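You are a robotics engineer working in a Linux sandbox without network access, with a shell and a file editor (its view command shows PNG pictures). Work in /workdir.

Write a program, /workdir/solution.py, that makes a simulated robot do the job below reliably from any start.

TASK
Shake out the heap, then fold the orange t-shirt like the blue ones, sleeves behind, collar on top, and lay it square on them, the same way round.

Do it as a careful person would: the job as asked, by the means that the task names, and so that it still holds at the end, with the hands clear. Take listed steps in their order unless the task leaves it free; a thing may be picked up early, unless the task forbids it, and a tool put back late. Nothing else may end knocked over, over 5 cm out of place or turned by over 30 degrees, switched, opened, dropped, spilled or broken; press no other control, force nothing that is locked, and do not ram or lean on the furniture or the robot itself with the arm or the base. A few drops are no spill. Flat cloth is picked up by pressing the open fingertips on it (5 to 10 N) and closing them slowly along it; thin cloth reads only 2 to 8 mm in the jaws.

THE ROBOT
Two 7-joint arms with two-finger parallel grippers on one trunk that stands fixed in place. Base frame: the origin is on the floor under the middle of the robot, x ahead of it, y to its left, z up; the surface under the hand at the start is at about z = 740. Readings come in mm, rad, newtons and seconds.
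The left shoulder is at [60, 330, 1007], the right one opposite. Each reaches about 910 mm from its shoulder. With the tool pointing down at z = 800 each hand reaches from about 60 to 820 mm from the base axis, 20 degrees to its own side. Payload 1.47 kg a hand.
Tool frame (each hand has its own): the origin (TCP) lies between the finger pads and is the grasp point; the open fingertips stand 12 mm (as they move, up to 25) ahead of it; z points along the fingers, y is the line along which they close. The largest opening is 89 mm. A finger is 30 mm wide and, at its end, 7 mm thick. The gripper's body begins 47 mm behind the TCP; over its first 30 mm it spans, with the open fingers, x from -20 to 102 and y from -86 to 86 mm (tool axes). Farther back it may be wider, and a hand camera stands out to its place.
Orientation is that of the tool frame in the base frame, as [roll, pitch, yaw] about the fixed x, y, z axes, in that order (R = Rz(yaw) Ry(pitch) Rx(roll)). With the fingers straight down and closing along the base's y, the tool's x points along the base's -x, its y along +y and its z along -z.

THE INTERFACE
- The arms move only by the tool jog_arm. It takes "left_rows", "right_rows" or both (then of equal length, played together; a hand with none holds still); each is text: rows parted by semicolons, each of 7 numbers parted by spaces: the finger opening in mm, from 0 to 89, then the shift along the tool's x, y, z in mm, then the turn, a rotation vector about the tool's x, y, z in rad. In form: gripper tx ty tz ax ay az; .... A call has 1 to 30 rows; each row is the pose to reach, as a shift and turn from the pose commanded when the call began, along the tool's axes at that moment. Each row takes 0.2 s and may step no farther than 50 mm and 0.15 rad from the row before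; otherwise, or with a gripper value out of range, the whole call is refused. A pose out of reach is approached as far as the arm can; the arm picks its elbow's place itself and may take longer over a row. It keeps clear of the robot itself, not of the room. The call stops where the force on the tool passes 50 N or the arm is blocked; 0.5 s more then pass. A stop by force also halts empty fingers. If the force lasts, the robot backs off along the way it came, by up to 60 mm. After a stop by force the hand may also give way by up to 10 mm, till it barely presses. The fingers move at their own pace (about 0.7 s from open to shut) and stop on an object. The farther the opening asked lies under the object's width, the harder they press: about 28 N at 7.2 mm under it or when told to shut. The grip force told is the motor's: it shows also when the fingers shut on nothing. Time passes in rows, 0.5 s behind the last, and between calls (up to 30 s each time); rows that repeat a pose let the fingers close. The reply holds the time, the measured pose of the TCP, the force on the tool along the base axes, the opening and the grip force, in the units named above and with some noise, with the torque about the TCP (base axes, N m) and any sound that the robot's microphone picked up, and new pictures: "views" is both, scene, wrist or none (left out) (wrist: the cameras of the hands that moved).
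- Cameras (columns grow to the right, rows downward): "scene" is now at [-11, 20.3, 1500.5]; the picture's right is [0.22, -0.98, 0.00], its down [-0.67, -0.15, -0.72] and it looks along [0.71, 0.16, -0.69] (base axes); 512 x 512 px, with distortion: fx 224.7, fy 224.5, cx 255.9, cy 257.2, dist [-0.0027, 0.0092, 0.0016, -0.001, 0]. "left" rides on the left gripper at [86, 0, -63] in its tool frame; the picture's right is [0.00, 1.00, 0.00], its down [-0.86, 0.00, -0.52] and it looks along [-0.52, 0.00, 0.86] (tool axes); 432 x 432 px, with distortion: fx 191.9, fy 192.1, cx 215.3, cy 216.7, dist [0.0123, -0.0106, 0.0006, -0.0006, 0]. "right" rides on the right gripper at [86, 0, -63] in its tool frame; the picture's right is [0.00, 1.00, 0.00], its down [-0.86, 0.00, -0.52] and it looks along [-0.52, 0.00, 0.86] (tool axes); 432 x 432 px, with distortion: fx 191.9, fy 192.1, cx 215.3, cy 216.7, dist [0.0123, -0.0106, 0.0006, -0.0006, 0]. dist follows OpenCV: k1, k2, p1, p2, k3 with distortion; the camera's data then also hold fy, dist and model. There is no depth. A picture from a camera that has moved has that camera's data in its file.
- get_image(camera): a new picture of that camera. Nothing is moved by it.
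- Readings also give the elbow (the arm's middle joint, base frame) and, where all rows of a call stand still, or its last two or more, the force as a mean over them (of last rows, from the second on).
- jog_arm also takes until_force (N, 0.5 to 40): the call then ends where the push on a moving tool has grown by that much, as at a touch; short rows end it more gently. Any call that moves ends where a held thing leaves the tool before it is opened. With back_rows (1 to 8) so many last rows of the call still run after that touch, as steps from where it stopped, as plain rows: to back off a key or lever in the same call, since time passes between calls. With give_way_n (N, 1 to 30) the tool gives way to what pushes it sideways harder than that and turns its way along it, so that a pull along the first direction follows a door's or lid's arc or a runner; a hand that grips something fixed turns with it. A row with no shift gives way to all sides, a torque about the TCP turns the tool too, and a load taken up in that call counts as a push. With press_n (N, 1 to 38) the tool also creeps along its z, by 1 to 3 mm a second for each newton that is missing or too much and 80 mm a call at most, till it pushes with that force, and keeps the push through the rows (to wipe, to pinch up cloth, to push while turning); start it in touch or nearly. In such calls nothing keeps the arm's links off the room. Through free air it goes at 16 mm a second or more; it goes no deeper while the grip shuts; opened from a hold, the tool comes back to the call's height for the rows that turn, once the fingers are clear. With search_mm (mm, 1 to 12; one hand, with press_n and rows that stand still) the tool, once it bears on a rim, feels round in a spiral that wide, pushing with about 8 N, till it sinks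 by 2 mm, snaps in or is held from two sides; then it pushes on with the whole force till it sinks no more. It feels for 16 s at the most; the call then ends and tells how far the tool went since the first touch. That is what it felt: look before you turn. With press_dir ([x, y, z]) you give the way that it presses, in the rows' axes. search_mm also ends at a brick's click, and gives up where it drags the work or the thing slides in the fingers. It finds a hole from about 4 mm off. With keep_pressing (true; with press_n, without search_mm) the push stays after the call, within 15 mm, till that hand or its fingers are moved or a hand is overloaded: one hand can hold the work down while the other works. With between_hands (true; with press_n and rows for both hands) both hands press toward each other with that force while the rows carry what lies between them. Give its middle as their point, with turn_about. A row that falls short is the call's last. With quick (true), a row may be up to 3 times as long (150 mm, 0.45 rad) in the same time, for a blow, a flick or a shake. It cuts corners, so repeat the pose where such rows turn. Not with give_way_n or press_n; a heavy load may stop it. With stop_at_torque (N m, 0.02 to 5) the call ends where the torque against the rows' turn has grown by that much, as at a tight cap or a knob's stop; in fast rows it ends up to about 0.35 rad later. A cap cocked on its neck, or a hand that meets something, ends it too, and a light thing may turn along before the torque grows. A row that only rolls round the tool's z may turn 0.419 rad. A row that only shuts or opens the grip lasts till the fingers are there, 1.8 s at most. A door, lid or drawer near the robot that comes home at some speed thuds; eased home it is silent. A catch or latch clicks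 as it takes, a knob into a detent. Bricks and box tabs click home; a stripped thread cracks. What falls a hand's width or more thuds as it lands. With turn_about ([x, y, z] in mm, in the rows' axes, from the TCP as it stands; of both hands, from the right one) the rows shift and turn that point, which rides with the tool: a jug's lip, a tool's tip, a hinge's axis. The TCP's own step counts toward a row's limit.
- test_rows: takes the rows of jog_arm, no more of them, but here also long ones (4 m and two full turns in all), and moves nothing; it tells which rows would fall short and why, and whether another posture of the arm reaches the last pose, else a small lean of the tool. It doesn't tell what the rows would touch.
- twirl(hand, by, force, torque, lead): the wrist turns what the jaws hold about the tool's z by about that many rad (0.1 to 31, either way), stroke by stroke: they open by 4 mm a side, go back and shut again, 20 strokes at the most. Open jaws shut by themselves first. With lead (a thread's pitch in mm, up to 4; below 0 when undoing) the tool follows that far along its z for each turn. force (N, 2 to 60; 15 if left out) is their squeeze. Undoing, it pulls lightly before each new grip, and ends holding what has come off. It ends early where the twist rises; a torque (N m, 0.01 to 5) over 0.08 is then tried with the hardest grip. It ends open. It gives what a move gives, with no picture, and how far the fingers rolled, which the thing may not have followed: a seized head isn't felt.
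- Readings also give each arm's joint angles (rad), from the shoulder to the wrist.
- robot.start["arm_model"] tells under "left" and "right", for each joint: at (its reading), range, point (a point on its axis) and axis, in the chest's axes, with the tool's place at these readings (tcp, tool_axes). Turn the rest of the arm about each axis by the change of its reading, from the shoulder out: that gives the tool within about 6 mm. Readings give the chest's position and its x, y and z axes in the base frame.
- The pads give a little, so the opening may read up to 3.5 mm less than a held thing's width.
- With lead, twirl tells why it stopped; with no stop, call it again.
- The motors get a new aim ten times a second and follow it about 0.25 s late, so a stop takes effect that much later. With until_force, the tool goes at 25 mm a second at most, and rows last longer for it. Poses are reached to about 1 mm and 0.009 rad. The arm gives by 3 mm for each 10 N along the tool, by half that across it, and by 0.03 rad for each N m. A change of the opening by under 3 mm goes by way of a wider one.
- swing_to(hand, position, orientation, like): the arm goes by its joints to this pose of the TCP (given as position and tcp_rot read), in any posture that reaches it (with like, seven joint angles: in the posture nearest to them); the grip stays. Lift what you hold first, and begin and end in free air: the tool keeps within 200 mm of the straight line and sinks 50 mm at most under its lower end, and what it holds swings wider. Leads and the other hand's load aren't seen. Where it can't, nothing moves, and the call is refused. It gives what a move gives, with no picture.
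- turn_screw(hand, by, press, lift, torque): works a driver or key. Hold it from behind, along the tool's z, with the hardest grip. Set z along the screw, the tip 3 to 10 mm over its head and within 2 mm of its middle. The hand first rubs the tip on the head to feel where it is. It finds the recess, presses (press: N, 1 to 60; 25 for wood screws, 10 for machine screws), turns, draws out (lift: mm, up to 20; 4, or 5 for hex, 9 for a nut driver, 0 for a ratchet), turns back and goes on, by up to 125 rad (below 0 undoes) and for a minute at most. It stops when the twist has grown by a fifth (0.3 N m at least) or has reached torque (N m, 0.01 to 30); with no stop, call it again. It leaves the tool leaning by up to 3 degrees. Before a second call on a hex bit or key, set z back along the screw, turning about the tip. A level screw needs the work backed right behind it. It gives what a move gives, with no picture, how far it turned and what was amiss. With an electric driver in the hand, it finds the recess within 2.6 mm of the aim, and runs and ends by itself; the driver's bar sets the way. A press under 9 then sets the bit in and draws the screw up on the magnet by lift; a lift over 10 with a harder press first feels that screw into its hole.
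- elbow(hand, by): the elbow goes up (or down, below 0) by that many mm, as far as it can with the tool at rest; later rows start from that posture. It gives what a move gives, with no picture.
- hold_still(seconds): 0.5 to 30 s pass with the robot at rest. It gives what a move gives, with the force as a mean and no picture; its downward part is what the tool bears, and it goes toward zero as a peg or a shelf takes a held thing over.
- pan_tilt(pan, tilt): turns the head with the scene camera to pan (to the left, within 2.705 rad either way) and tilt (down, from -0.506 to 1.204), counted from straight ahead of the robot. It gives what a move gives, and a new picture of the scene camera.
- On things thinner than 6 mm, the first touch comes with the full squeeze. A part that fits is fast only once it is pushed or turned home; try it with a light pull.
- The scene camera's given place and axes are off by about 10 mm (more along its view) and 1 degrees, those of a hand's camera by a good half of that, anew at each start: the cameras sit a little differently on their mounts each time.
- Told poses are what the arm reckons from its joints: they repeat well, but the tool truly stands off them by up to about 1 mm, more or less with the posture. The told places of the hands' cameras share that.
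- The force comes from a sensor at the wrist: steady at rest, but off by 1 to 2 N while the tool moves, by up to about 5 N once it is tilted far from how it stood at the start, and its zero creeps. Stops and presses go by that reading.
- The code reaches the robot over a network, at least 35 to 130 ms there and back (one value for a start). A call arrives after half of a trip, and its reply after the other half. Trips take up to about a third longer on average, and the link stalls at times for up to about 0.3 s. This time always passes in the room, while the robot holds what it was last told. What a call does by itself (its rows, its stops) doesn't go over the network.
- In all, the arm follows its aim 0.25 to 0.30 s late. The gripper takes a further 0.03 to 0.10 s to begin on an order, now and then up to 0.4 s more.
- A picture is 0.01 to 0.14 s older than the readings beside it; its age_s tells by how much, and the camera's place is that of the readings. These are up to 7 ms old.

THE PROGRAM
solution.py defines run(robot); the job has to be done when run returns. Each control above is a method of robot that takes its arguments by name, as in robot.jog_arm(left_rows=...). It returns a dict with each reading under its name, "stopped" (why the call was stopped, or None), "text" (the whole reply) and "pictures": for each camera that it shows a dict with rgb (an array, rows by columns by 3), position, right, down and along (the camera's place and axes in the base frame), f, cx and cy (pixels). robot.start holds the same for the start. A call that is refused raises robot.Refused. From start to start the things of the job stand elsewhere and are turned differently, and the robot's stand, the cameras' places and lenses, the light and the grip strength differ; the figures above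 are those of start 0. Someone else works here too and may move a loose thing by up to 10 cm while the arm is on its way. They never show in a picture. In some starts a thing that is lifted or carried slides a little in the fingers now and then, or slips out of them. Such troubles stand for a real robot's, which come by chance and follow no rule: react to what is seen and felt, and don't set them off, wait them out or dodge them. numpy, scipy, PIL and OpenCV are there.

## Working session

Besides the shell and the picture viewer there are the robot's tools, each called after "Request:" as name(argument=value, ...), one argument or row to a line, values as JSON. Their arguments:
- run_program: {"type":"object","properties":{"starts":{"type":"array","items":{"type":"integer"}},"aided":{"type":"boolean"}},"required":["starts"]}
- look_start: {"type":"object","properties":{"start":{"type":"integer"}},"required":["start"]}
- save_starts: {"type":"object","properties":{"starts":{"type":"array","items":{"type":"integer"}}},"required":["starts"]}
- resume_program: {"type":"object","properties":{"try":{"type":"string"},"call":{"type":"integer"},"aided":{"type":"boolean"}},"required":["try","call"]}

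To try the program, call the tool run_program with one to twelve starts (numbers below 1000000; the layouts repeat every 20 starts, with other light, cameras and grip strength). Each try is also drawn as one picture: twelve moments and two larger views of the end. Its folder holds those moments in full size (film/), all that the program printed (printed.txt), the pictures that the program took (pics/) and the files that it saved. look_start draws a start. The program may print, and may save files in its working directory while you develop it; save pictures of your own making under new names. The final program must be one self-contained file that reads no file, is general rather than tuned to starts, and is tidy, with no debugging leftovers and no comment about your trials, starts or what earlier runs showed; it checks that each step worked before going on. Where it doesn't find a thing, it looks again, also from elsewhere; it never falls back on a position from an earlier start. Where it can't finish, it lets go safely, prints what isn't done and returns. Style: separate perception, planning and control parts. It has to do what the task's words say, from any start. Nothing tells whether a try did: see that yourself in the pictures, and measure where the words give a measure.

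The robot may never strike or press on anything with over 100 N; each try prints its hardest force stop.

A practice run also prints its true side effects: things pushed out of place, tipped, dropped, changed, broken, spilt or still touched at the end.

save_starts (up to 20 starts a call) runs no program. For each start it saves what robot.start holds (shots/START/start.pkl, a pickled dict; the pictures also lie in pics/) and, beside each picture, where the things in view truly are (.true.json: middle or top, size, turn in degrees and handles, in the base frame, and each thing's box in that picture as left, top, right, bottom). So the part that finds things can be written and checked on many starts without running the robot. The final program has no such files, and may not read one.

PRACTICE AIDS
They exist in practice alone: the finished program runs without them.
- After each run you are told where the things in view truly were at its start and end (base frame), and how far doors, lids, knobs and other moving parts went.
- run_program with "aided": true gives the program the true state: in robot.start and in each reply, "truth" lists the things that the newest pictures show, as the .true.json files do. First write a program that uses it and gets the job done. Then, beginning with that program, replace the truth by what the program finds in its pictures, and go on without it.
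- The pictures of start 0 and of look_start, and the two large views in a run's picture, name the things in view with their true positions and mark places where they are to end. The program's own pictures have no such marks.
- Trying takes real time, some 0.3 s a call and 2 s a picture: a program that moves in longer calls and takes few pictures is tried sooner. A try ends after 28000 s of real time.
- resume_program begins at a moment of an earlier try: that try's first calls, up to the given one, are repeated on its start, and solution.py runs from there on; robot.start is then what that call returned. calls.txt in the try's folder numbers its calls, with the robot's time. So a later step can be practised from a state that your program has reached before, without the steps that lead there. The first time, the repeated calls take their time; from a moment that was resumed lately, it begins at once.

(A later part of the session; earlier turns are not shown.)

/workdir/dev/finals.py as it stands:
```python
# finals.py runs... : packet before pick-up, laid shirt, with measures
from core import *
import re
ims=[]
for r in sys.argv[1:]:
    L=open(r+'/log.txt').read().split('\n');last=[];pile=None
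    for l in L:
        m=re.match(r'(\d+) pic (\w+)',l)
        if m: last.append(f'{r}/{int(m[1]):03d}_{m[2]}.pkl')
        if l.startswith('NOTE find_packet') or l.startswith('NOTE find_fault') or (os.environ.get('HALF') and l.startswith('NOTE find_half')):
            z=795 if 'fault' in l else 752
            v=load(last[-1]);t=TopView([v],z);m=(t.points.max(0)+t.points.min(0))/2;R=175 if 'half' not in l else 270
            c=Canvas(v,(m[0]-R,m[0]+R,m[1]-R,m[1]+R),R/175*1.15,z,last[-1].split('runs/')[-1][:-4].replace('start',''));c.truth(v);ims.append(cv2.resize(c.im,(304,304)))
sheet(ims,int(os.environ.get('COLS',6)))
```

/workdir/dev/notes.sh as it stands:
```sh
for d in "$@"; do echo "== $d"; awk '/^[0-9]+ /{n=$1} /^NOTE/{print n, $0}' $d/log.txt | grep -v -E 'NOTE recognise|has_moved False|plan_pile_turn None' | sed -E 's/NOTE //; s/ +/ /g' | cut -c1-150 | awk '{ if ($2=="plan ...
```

Request:
run_program(
  starts=[200,201,203,207,210,213,214,215,216,218,219,222],
  aided=true,
)

```text
start 200: the program ran to its end; ended at 246 s after 161 calls; force stops 0; side effects: none; picture: runs/053_start200/film.png
truly, at the start (base frame, mm): orange club t-shirt middle [505.0, 71.0, 777.0], its own corners (two of the hem, then the upper outer ends) [[517.0, 3.0, 742.0], [487.0, 48.0, 742.0], [495.0, 181.0, 741.0], [568.0, 57.0, 745.0]], the middle of its top edge [512.0, 107.0, 797.0], 16% lying open; folded club t-shirt middle [642.0, -403.0, 771.0], turned -92.0 degrees; folded club t-shirt middle [648.0, -403.0, 750.0], turned -93.0 degrees
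truly, at the end (base frame, mm): orange club t-shirt middle [613.0, -392.0, 796.0], its own corners (two of the hem, then the upper outer ends) [[720.0, -362.0, 787.0], [707.0, -456.0, 783.0], [652.0, -421.0, 782.0], [616.0, -394.0, 782.0]], the middle of its top edge [744.0, -398.0, 781.0], 28% lying open; folded club t-shirt middle [626.0, -398.0, 771.0], turned -93.0 degrees; folded club t-shirt middle [632.0, -403.0, 750.0], turned -95.0 degrees

start 201: the program ran to its end; ended at 357 s after 217 calls; force stops 0; side effects: none; picture: runs/053_start201/film.png
truly, at the start (base frame, mm): orange club t-shirt middle [504.0, 93.0, 775.0], its own corners (two of the hem, then the upper outer ends) [[423.0, 98.0, 742.0], [499.0, 116.0, 741.0], [521.0, -5.0, 741.0], [443.0, 166.0, 744.0]], the middle of its top edge [595.0, 40.0, 741.0], 17% lying open; folded club t-shirt middle [623.0, -328.0, 771.0], turned -70.0 degrees; folded club t-shirt middle [630.0, -321.0, 750.0], turned -72.0 degrees
truly, at the end (base frame, mm): orange club t-shirt middle [609.0, -334.0, 796.0], its own corners (two of the hem, then the upper outer ends) [[717.0, -288.0, 786.0], [727.0, -331.0, 790.0], [606.0, -393.0, 782.0], [558.0, -280.0, 782.0]], the middle of its top edge [727.0, -289.0, 790.0], 25% lying open; folded club t-shirt middle [623.0, -328.0, 771.0], turned -70.0 degrees; folded club t-shirt middle [630.0, -321.0, 750.0], turned -72.0 degrees
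Setback: the shirt is not of the size of the blue ones.
Not done: the orange t-shirt does not lie neatly folded on the pile.

start 203: the program ran to its end; ended at 475 s after 306 calls; force stops 0; side effects: none; picture: runs/053_start203/film.png
truly, at the start (base frame, mm): orange club t-shirt middle [485.0, 95.0, 777.0], its own corners (two of the hem, then the upper outer ends) [[473.0, 163.0, 742.0], [503.0, 119.0, 742.0], [495.0, -14.0, 741.0], [422.0, 109.0, 745.0]], the middle of its top edge [478.0, 59.0, 797.0], 16% lying open; folded club t-shirt middle [610.0, -345.0, 771.0], turned -62.0 degrees; folded club t-shirt middle [615.0, -340.0, 750.0], turned -63.0 degrees
truly, at the end (base frame, mm): orange club t-shirt middle [592.0, -348.0, 795.0], its own corners (two of the hem, then the upper outer ends) [[673.0, -297.0, 787.0], [715.0, -347.0, 793.0], [600.0, -369.0, 782.0], [547.0, -312.0, 782.0]], the middle of its top edge [718.0, -300.0, 784.0], 27% lying open; folded club t-shirt middle [610.0, -345.0, 771.0], turned -62.0 degrees; folded club t-shirt middle [615.0, -340.0, 750.0], turned -63.0 degrees
Setback: the shirt is not a rectangle.

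start 207: the program ran to its end; ended at 539 s after 327 calls; force stops 0; side effects: none; picture: runs/053_start207/film.png
truly, at the start (base frame, mm): orange club t-shirt middle [505.0, 71.0, 777.0], its own corners (two of the hem, then the upper outer ends) [[517.0, 3.0, 742.0], [487.0, 48.0, 742.0], [495.0, 181.0, 741.0], [568.0, 57.0, 745.0]], the middle of its top edge [512.0, 107.0, 797.0], 16% lying open; folded club t-shirt middle [485.0, -415.0, 771.0], turned -78.0 degrees; folded club t-shirt middle [493.0, -405.0, 750.0], turned -80.0 degrees
truly, at the end (base frame, mm): orange club t-shirt middle [475.0, -418.0, 795.0], its own corners (two of the hem, then the upper outer ends) [[587.0, -358.0, 787.0], [601.0, -445.0, 789.0], [526.0, -515.0, 762.0], [455.0, -372.0, 782.0]], the middle of its top edge [584.0, -374.0, 796.0], 30% lying open; folded club t-shirt middle [485.0, -415.0, 771.0], turned -78.0 degrees; folded club t-shirt middle [493.0, -405.0, 750.0], turned -80.0 degrees
Setback: the shirt is not of the size of the blue ones.
Setback: the shirt does not show its collar in the middle.
Not done: the orange t-shirt does not lie neatly folded on the pile.

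start 210: the program ran to its end; ended at 532 s after 316 calls; force stops 0; side effects: none; picture: runs/053_start210/film.png
truly, at the start (base frame, mm): orange club t-shirt middle [486.0, 73.0, 775.0], its own corners (two of the hem, then the upper outer ends) [[567.0, 69.0, 742.0], [491.0, 50.0, 741.0], [469.0, 171.0, 741.0], [547.0, 0.0, 744.0]], the middle of its top edge [395.0, 126.0, 741.0], 17% lying open; folded club t-shirt middle [606.0, -380.0, 771.0], turned -100.0 degrees; folded club t-shirt middle [612.0, -387.0, 750.0], turned -101.0 degrees
truly, at the end (base frame, mm): orange club t-shirt middle [583.0, -378.0, 797.0], its own corners (two of the hem, then the upper outer ends) [[679.0, -388.0, 783.0], [662.0, -449.0, 795.0], [544.0, -401.0, 790.0], [616.0, -386.0, 784.0]], the middle of its top edge [709.0, -404.0, 786.0], 26% lying open; folded club t-shirt middle [593.0, -374.0, 771.0], turned -101.0 degrees; folded club t-shirt middle [599.0, -382.0, 750.0], turned -103.0 degrees
Setback: the cloth slipped out of the fingers.

start 213: the program ran to its end; ended at 355 s after 216 calls; force stops 0; side effects: none; picture: runs/053_start213/film.png
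truly, at the start (base frame, mm): orange club t-shirt middle [486.0, 73.0, 775.0], its own corners (two of the hem, then the upper outer ends) [[567.0, 69.0, 742.0], [491.0, 50.0, 741.0], [469.0, 171.0, 741.0], [547.0, 0.0, 744.0]], the middle of its top edge [395.0, 126.0, 741.0], 17% lying open; folded club t-shirt middle [654.0, -325.0, 771.0], turned -93.0 degrees; folded club t-shirt middle [660.0, -326.0, 750.0], turned -95.0 degrees
truly, at the end (base frame, mm): orange club t-shirt middle [635.0, -324.0, 797.0], its own corners (two of the hem, then the upper outer ends) [[752.0, -302.0, 791.0], [737.0, -382.0, 790.0], [610.0, -360.0, 782.0], [672.0, -352.0, 788.0]], the middle of its top edge [764.0, -329.0, 783.0], 25% lying open; folded club t-shirt middle [641.0, -319.0, 771.0], turned -95.0 degrees; folded club t-shirt middle [647.0, -325.0, 750.0], turned -97.0 degrees
Setback: the shirt is not of the size of the blue ones.
Not done: the orange t-shirt does not lie neatly folded on the pile.

start 214: the program ran to its end; ended at 331 s after 213 calls; force stops 0; side effects: none; picture: runs/053_start214/film.png
truly, at the start (base frame, mm): orange club t-shirt middle [505.0, 71.0, 777.0], its own corners (two of the hem, then the upper outer ends) [[517.0, 3.0, 742.0], [487.0, 48.0, 742.0], [495.0, 181.0, 741.0], [568.0, 57.0, 745.0]], the middle of its top edge [512.0, 107.0, 797.0], 16% lying open; folded club t-shirt middle [619.0, -405.0, 771.0], turned -84.0 degrees; folded club t-shirt middle [628.0, -399.0, 750.0], turned -85.0 degrees
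truly, at the end (base frame, mm): orange club t-shirt middle [594.0, -403.0, 797.0], its own corners (two of the hem, then the upper outer ends) [[692.0, -358.0, 791.0], [691.0, -453.0, 788.0], [596.0, -421.0, 782.0], [593.0, -365.0, 782.0]], the middle of its top edge [729.0, -406.0, 783.0], 29% lying open; folded club t-shirt middle [608.0, -404.0, 771.0], turned -86.0 degrees; folded club t-shirt middle [618.0, -401.0, 750.0], turned -88.0 degrees
Setback: the shirt is not a rectangle.
Not done: the orange t-shirt does not lie neatly folded on the pile.

start 215: the program ran to its end; ended at 282 s after 180 calls; force stops 0; side effects: none; picture: runs/053_start215/film.png
truly, at the start (base frame, mm): orange club t-shirt middle [505.0, 71.0, 777.0], its own corners (two of the hem, then the upper outer ends) [[517.0, 3.0, 742.0], [487.0, 48.0, 742.0], [495.0, 181.0, 741.0], [568.0, 57.0, 745.0]], the middle of its top edge [512.0, 107.0, 797.0], 16% lying open; folded club t-shirt middle [605.0, -436.0, 771.0], turned -96.0 degrees; folded club t-shirt middle [611.0, -441.0, 750.0], turned -97.0 degrees
truly, at the end (base frame, mm): orange club t-shirt middle [569.0, -429.0, 796.0], its own corners (two of the hem, then the upper outer ends) [[684.0, -407.0, 797.0], [657.0, -466.0, 789.0], [560.0, -431.0, 782.0], [559.0, -394.0, 784.0]], the middle of its top edge [697.0, -473.0, 783.0], 27% lying open; folded club t-shirt middle [590.0, -428.0, 771.0], turned -98.0 degrees; folded club t-shirt middle [595.0, -438.0, 750.0], turned -100.0 degrees

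start 216: the program ran to its end; ended at 351 s after 214 calls; force stops 0; side effects: none; picture: runs/053_start216/film.png
truly, at the start (base frame, mm): orange club t-shirt middle [505.0, 71.0, 777.0], its own corners (two of the hem, then the upper outer ends) [[517.0, 3.0, 742.0], [487.0, 48.0, 742.0], [495.0, 181.0, 741.0], [568.0, 57.0, 745.0]], the middle of its top edge [512.0, 107.0, 797.0], 16% lying open; folded club t-shirt middle [565.0, -374.0, 771.0], turned -102.0 degrees; folded club t-shirt middle [571.0, -380.0, 750.0], turned -103.0 degrees
truly, at the end (base frame, mm): orange club t-shirt middle [534.0, -366.0, 795.0], its own corners (two of the hem, then the upper outer ends) [[639.0, -364.0, 787.0], [632.0, -456.0, 792.0], [567.0, -376.0, 783.0], [513.0, -318.0, 782.0]], the middle of its top edge [655.0, -409.0, 787.0], 28% lying open; folded club t-shirt middle [555.0, -370.0, 771.0], turned -104.0 degrees; folded club t-shirt middle [561.0, -376.0, 750.0], turned -106.0 degrees
Setback: the shirt does not show its collar in the middle.
Not done: the orange t-shirt does not lie neatly folded on the pile.

start 218: the program ran to its end; ended at 479 s after 290 calls; force stops 0; side effects: none; picture: runs/053_start218/film.png
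truly, at the start (base frame, mm): orange club t-shirt middle [486.0, 73.0, 775.0], its own corners (two of the hem, then the upper outer ends) [[567.0, 69.0, 742.0], [491.0, 50.0, 741.0], [469.0, 171.0, 741.0], [547.0, 0.0, 744.0]], the middle of its top edge [395.0, 126.0, 741.0], 17% lying open; folded club t-shirt middle [510.0, -322.0, 771.0], turned -110.0 degrees; folded club t-shirt middle [517.0, -323.0, 750.0], turned -111.0 degrees
truly, at the end (base frame, mm): orange club t-shirt middle [495.0, -306.0, 795.0], its own corners (two of the hem, then the upper outer ends) [[663.0, -290.0, 762.0], [592.0, -402.0, 791.0], [461.0, -329.0, 785.0], [503.0, -207.0, 782.0]], the middle of its top edge [609.0, -316.0, 797.0], 27% lying open; folded club t-shirt middle [512.0, -308.0, 771.0], turned -103.0 degrees; folded club t-shirt middle [518.0, -314.0, 750.0], turned -105.0 degrees
Setback: the cloth slipped out of the fingers.
Setback: the shirt is not of the size of the blue ones.
Not done: the orange t-shirt does not lie neatly folded on the pile.

start 219: the program ran to its end; ended at 418 s after 241 calls; force stops 0; side effects: none; picture: runs/053_start219/film.png
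truly, at the start (base frame, mm): orange club t-shirt middle [486.0, 73.0, 775.0], its own corners (two of the hem, then the upper outer ends) [[567.0, 69.0, 742.0], [491.0, 50.0, 741.0], [469.0, 171.0, 741.0], [547.0, 0.0, 744.0]], the middle of its top edge [395.0, 126.0, 741.0], 17% lying open; folded club t-shirt middle [500.0, -377.0, 771.0], turned -113.0 degrees; folded club t-shirt middle [506.0, -376.0, 750.0], turned -115.0 degrees
truly, at the end (base frame, mm): orange club t-shirt middle [677.0, 98.0, 752.0], its own corners (two of the hem, then the upper outer ends) [[635.0, 285.0, 745.0], [632.0, 286.0, 742.0], [535.0, 55.0, 745.0], [641.0, 27.0, 743.0]], the middle of its top edge [660.0, -33.0, 749.0], 45% lying open; folded club t-shirt middle [500.0, -377.0, 771.0], turned -113.0 degrees; folded club t-shirt middle [506.0, -376.0, 750.0], turned -115.0 degrees
Setback: the shirt does not shake out.
Not done: the orange t-shirt does not lie neatly folded on the pile.

start 222: the program ran to its end; ended at 263 s after 176 calls; force stops 0; side effects: none; picture: runs/053_start222/film.png
truly, at the start (base frame, mm): orange club t-shirt middle [505.0, 71.0, 777.0], its own corners (two of the hem, then the upper outer ends) [[517.0, 3.0, 742.0], [487.0, 48.0, 742.0], [495.0, 181.0, 741.0], [568.0, 57.0, 745.0]], the middle of its top edge [512.0, 107.0, 797.0], 16% lying open; folded club t-shirt middle [542.0, -481.0, 771.0], turned -73.0 degrees; folded club t-shirt middle [549.0, -471.0, 750.0], turned -75.0 degrees
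truly, at the end (base frame, mm): orange club t-shirt middle [520.0, -497.0, 796.0], its own corners (two of the hem, then the upper outer ends) [[609.0, -430.0, 792.0], [618.0, -510.0, 793.0], [564.0, -484.0, 784.0], [513.0, -495.0, 782.0]], the middle of its top edge [646.0, -458.0, 783.0], 27% lying open; folded club t-shirt middle [537.0, -483.0, 771.0], turned -74.0 degrees; folded club t-shirt middle [545.0, -474.0, 750.0], turned -76.0 degrees
```

```bash
cd /workdir; sh dev/notes.sh runs/053_* | cut -c1-220; cd dev; python3 finals.py ../runs/053_*
```

```text
== runs/053_start200
|21:None 560 |58:hem 350 72 find_laid_out [407.4 96. ] 0.009 fit 0.927 drop 39.618 print False
78 find_half_folded [398.8 83.1] 0.018 251.043
84 find_crease 113.124
90 find_crease 95.412
96 find_crease None
107 find_pile [ 638.9 -402. ] -0.056 [213.8 237. 776.7] [ 4.5 -37.1] bulge 5.661 fill 0.897
107 plan_pile_turn [ 628.9 -338.1] 0.364 0.42
119 find_pile [ 620. -347.3] 0.402 [214. 237.7 773.7] [ 3.7 -37.6] bulge 8.163 fill 0.898
122 find_packet [399.8 70.8] 0.018 229.301 260.919 0.893
146 find_pile [ 614.8 -344.3] 0.422 [219.3 244.2 811.4] [ 2.7 -27.2] bulge 8.628 fill 0.88
146 find_fault None edges [ 3.6 -5.5] [8.6 2.3] 0.02
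160 find_pile [ 621. -394.8] -0.092 [218.3 244.8 811.5] [ 2.3 -27.7] bulge 9.314 fill 0.881
== runs/053_start201
|20:None 415 |62:None 579 |105:cuffs 534 |121:hem 352 360 152 find_laid_out [386.5 67.5] 0.093 fit 0.92 drop 32.136 print False
160 find_half_folded [386. 61.6] 0.069 245.814
166 find_crease 99.465
172 find_crease 99.978
178 find_crease 101.081
188 find_pile [ 620.4 -328.1] 0.319 [217.8 240.6 773.8] [ 3.3 -37.7] bulge 7.206 fill 0.9
191 find_packet [385.1 58.9] 0.049 215.805 247.725 0.939
215 find_pile [ 618.2 -330.7] 0.325 [189.7 229.9 817.6] [ 3. -26.1] bulge 4.579 fill 0.91
215 find_fault is not of the size of the blue ones edges [12.1 2.4] [-16.5 -8.6] 0.005
215 PRINT Setback: the shirt is not of the size of the blue ones.
216 PRINT Not done: the orange t-shirt does not lie neatly folded on the pile.
== runs/053_start203
|20:None 582 |58:cuffs 519 |74:hem 351 88 find_laid_out [399.6 97. ] 0.007 fit 0.957 drop 31.199 print False
95 find_half_folded [396.4 82.6] 0.02 251.013
101 find_crease 106.315
107 find_crease 97.345
113 find_crease 105.208
124 find_pile [ 608.3 -345.6] 0.467 [215.6 239.1 774.4] [ 3.2 -37.4] bulge 6.019 fill 0.902
127 find_packet [395. 76.] 0.0 221.986 258.006 0.906
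152 find_pile [ 600.6 -349.9] 0.452 [222.5 240. 814.4] [ 2.7 -31.3] bulge 7.593 fill 0.856
152 find_fault is not a rectangle edges [-4.4 -8.7] [ 2.8 -7.5] -0.015
152 PRINT Setback: the shirt is not a rectangle.
|169:None 579 |210:cuffs 555 |226:hem 360 240 find_laid_out [399.4 106.2] -0.014 fit 0.934 drop 23.015 print False
246 find_half_folded [393. 101.8] -0.021 253.513
252 find_crease 108.561
258 find_crease 101.534
264 find_crease 105.819
274 find_pile [ 608. -345.3] 0.452 [215.9 237. 776. ] [ 2.6 -37.7] bulge 7.391 fill 0.902
277 find_packet [390.5 98.9] -0.011 218.442 259.636 0.926
302 find_pile [ 602.3 -342.1] 0.503 [206.5 249.4 808.5] [-11.6 -23.4] bulge 9.8 fill 0.876
302 find_fault None edges [ 5.9 -5.9] [0.8 8. ] 0.051
== runs/053_start207
|20:None 581 |57:cuffs 494 |73:hem 371 88 find_laid_out [386.1 72.5] 0.061 fit 0.954 drop 30.769 print False
95 find_half_folded [382.2 68. ] 0.039 255.322
101 find_crease 107.903
107 find_crease 101.544
113 find_crease 110.721
123 find_pile [ 483.4 -413.8] 0.179 [215.1 238.1 775.5] [ 3.9 -37.2] bulge 7.221 fill 0.9
126 find_packet [382.1 62. ] 0.059 214.201 262.024 0.906
151 find_pile [ 482.9 -415.2] 0.142 [185. 237.6 819.1] [ 9.8 -29.7] bulge 3.678 fill 0.903
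151 find_fault is not of the size of the blue ones edges [15.5 -2. ] [-12.8 0.6] -0.037
151 PRINT Setback: the shirt is not of the size of the blue ones.
|168:None 577 |210:cuffs 512 |230:hem 361 348 262 find_laid_out [402.3 63.5] 0.083 fit 0.925 drop 26.978 print False
270 find_half_folded [391.1 64.2] 0.039 253.073
276 find_crease 95.764
282 find_crease 99.247
288 find_crease 102.112
298 find_pile [ 483.9 -414.1] 0.173 [215.4 238.3 775.2] [ 3.6 -37.5] bulge 7.067 fill 0.901
301 find_packet [379.5 58.6] 0.029 213.616 265.942 0.921
325 find_pile [ 485.9 -417. ] 0.219 [219.6 244.7 807. ] [ 26.4 -45.3] bulge 8.659 fill 0.893
325 find_fault does not show its collar in the middle edges [-7.5 -5.7] [-0.3 3.8] 0.046
325 PRINT Setback: the shirt does not show its collar in the middle.
326 PRINT Not done: the orange t-shirt does not lie neatly folded on the pile.
== runs/053_start210
|20:None 482 |58:None 534 |97:hem 106 PRINT Setback: the cloth slipped out of the fingers.
|115:None 557 |158:None 579 |197:cuffs 554 |214:hem 350 228 find_laid_out [405.3 74.5] 0.059 fit 0.945 drop 32.04 print False
234 find_half_folded [396.4 77. ] 0.036 251.332
240 find_crease 115.313
246 find_crease 98.638
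252 find_crease 99.907
262 find_pile [ 606. -381.] -0.198 [216.6 240. 773.6] [ 4.2 -37.7] bulge 6.755 fill 0.9
262 plan_pile_turn [ 605.9 -319.4] 0.202 0.4
273 find_pile [ 595.4 -326.9] 0.235 [216.3 240.1 773.9] [ 3.6 -37.9] bulge 8.274 fill 0.896
276 find_packet [396.3 75.7] 0.016 212.744 257.512 0.907
301 find_pile [ 596.2 -329.9] 0.241 [198.2 242.6 812.9] [ 17.1 -29.9] bulge 6.269 fill 0.901
301 find_fault None edges [ 5.9 -0.6] [-12.7 2.5] 0.007
315 find_pile [ 591. -380.9] -0.245 [198.2 241.1 814.1] [ 17.5 -29.5] bulge 6.05 fill 0.904
== runs/053_start213
|21:None 454 |58:None 493 |97:cuffs 469 |115:hem 364 129 find_laid_out [397.6 81. ] 0.043 fit 0.947 drop 33.579 print False
135 find_half_folded [388.7 86.4] 0.033 254.838
141 find_crease 112.874
147 find_crease 100.195
153 find_crease 106.585
165 find_pile [ 656.3 -323.8] -0.079 [213.1 233.3 775.5] [ 4.7 -39.4] bulge 10.25 fill 0.886
165 plan_pile_turn [ 651.5 -271.6] 0.261 0.34
176 find_pile [ 642.9 -280.5] 0.294 [211.9 233.3 776.4] [ 5.2 -39.7] bulge 9.924 fill 0.889
179 find_packet [390.3 88.5] 0.013 213.887 255.704 0.917
203 find_pile [ 645.1 -280.5] 0.291 [188.3 239.6 817.2] [ 13.1 -25.7] bulge 5.047 fill 0.905
203 find_fault is not of the size of the blue ones edges [11.6 -0.8] [-11.2 6.7] -0.003
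203 PRINT Setback: the shirt is not of the size of the blue ones.
204 PRINT Not done: the orange t-shirt does not lie neatly folded on the pile.
215 find_pile [ 645.6 -321.5] -0.114 [187.6 239. 818.7] [ 13.6 -25.7] bulge 5.279 fill 0.903
== runs/053_start214
|20:None 458 |57:None 578 |95:cuffs 485 |111:hem 356 125 find_laid_out [405.5 86. ] 0.032 fit 0.932 drop 28.135 print False
131 find_half_folded [399. 78.1] 0.026 252.231
137 find_crease 119.01
143 find_crease 96.908
149 find_crease 107.812
159 find_pile [ 616.1 -404.6] 0.076 [214.2 236.5 772.7] [ 3.8 -37.4] bulge 7.244 fill 0.898
159 plan_pile_turn [ 606.8 -362.4] 0.356 0.28
170 find_pile [ 601.5 -368.2] 0.397 [212.4 237.1 773.3] [ 4.7 -37.2] bulge 6.533 fill 0.901
173 find_packet [398.9 77.2] -0.004 227.974 256.46 0.917
198 find_pile [ 596.4 -364.6] 0.381 [218.9 248.3 812.8] [ 7.8 -25.2] bulge 13.523 fill 0.858
198 find_fault is not a rectangle edges [ 1.3 -10. ] [8.4 4.3] -0.016
198 PRINT Setback: the shirt is not a rectangle.
200 PRINT Not done: the orange t-shirt does not lie neatly folded on the pile.
212 find_pile [ 603.8 -400.9] 0.003 [219.6 246.1 814. ] [ 7.6 -26. ] bulge 13.85 fill 0.857
== runs/053_start215
|20:None 572 |57:cuffs 553 |75:hem 365 91 find_laid_out [385.6 81.5] 0.041 fit 0.945 drop 27.952 print False
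98 find_half_folded [381.9 79.5] 0.04 256.151
104 find_crease 108.702
110 find_crease 104.419
116 find_crease 110.437
126 find_pile [ 603.8 -435.6] -0.128 [215. 238.5 776.2] [ 4.5 -37.6] bulge 6.363 fill 0.899
126 plan_pile_turn [ 596.6 -365.3] 0.332 0.46
137 find_pile [ 586.6 -371.4] 0.383 [214.4 239.9 773.5] [ 4.6 -37.8] bulge 7.606 fill 0.899
140 find_packet [382.5 82.7] 0.03 214.364 261.27 0.914
165 find_pile [ 580.1 -373.7] 0.39 [207.7 247.6 813.9] [ -9.2 -32.8] bulge 7.271 fill 0.873
165 find_fault None edges [ 4.6 -10.2] [-3.1 -1.4] 0.008
179 find_pile [ 581.4 -428.7] -0.181 [206.1 246.1 814.1] [ -9.1 -32.5] bulge 6.529 fill 0.881
== runs/053_start216
|20:None 569 |57:None 554 |95:cuffs 478 |113:hem 363 127 find_laid_out [404.7 81. ] 0.044 fit 0.949 drop 34.186 print False
134 find_half_folded [400. 81.] 0.04 252.569
140 find_crease 100.521
146 find_crease 110.399
152 find_crease 107.94
162 find_pile [ 564.5 -373.6] -0.235 [213.1 236.1 778.3] [ 5.4 -37.5] bulge 6.519 fill 0.896
162 plan_pile_turn [ 568.4 -327.5] 0.065 0.3
173 find_pile [ 559.2 -331.9] 0.098 [211.8 236.9 777.4] [ 4.8 -37.5] bulge 6.737 fill 0.901
176 find_packet [400.5 88.8] 0.04 223.642 259.211 0.92
200 find_pile [ 552.3 -330.3] 0.175 [218.4 249.3 805.6] [-20.4 -29. ] bulge 4.113 fill 0.898
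200 find_fault does not show its collar in the middle edges [ -4.1 -16.9] [6.6 5. ] 0.077
200 PRINT Setback: the shirt does not show its collar in the middle.
201 PRINT Not done: the orange t-shirt does not lie neatly folded on the pile.
213 find_pile [ 548.2 -367.4] -0.215 [218.9 249.7 805.2] [-20.1 -29. ] bulge 3.639 fill 0.897
== runs/053_start218
|20:None 544 |57:hem 339 350 90 find_laid_out [431.9 107.5] 0.006 fit 0.89 drop 18.796 print False
95 find_laid_out [433.6 116.8] -0.017 fit 0.875 drop 14.412 print False
351 |107:None 115 PRINT Setback: the cloth slipped out of the fingers.
|121:None 577 |164:cuffs 508 |182:hem 364 380 215 find_laid_out [405.5 167. ] -0.135 fit 0.912 drop 41.858 print False
222 find_half_folded [392.7 142.4] -0.024 233.186
228 find_crease 103.86
234 find_crease 97.861
240 find_crease 106.004
250 find_pile [ 509.5 -322. ] -0.367 [211.7 236.9 776.1] [ 5.2 -37.5] bulge 6.53 fill 0.899
250 plan_pile_turn [ 514.3 -307.2] -0.267 0.1
261 find_pile [ 510.6 -308.4] -0.259 [212. 236.4 777.4] [ 5.1 -37.5] bulge 6.865 fill 0.896
264 find_packet [383.3 150.5] -0.044 233.296 252.088 0.89
288 find_pile [ 512.7 -313.8] -0.312 [210.8 259.7 811.7] [ 6.4 -46.1] bulge 12.849 fill 0.826
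288 find_fault is not of the size of the blue ones edges [ 0.3 -5.1] [ 0.9 22.2] -0.053
288 PRINT Setback: the shirt is not of the size of the blue ones.
289 PRINT Not done: the orange t-shirt does not lie neatly folded on the pile.
== runs/053_start219
|20:None 546 |57:None 465 |96:None 508 |139:hem 367 155 find_laid_out [424.5 63. ] 0.089 fit 0.743 drop 35.375 print False
368 |165:None 554 |204:None 535 239 PRINT Setback: the shirt does not shake out.
240 PRINT Not done: the orange t-shirt does not lie neatly folded on the pile.
== runs/053_start222
|20:None 555 |57:cuffs 539 |73:hem 360 87 find_laid_out [406.4 72. ] 0.064 fit 0.935 drop 32.205 print False
94 find_half_folded [397.8 65.6] 0.066 255.094
100 find_crease 113.024
106 find_crease 102.79
112 find_crease 109.386
122 find_pile [ 541.3 -481.9] 0.262 [215.5 238.4 777.6] [ 3.2 -37.6] bulge 7.77 fill 0.899
122 plan_pile_turn [ 533. -458.6] 0.422 0.16
133 find_pile [ 532.8 -464.7] 0.466 [213. 239.2 777.1] [ 4.8 -37.8] bulge 4.348 fill 0.905
136 find_packet [397.8 68.1] 0.046 212.947 259.314 0.928
161 find_pile [ 526.4 -475.5] 0.46 [203. 244.1 817.9] [ 6.1 -26.1] bulge 7.546 fill 0.893
161 find_fault None edges [ -0.8 -14.3] [-11.3 -7.2] -0.006
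175 find_pile [ 529.9 -495.8] 0.26 [203.5 245.5 817.3] [ 6.7 -26.2] bulge 7.864 fill 0.891
```

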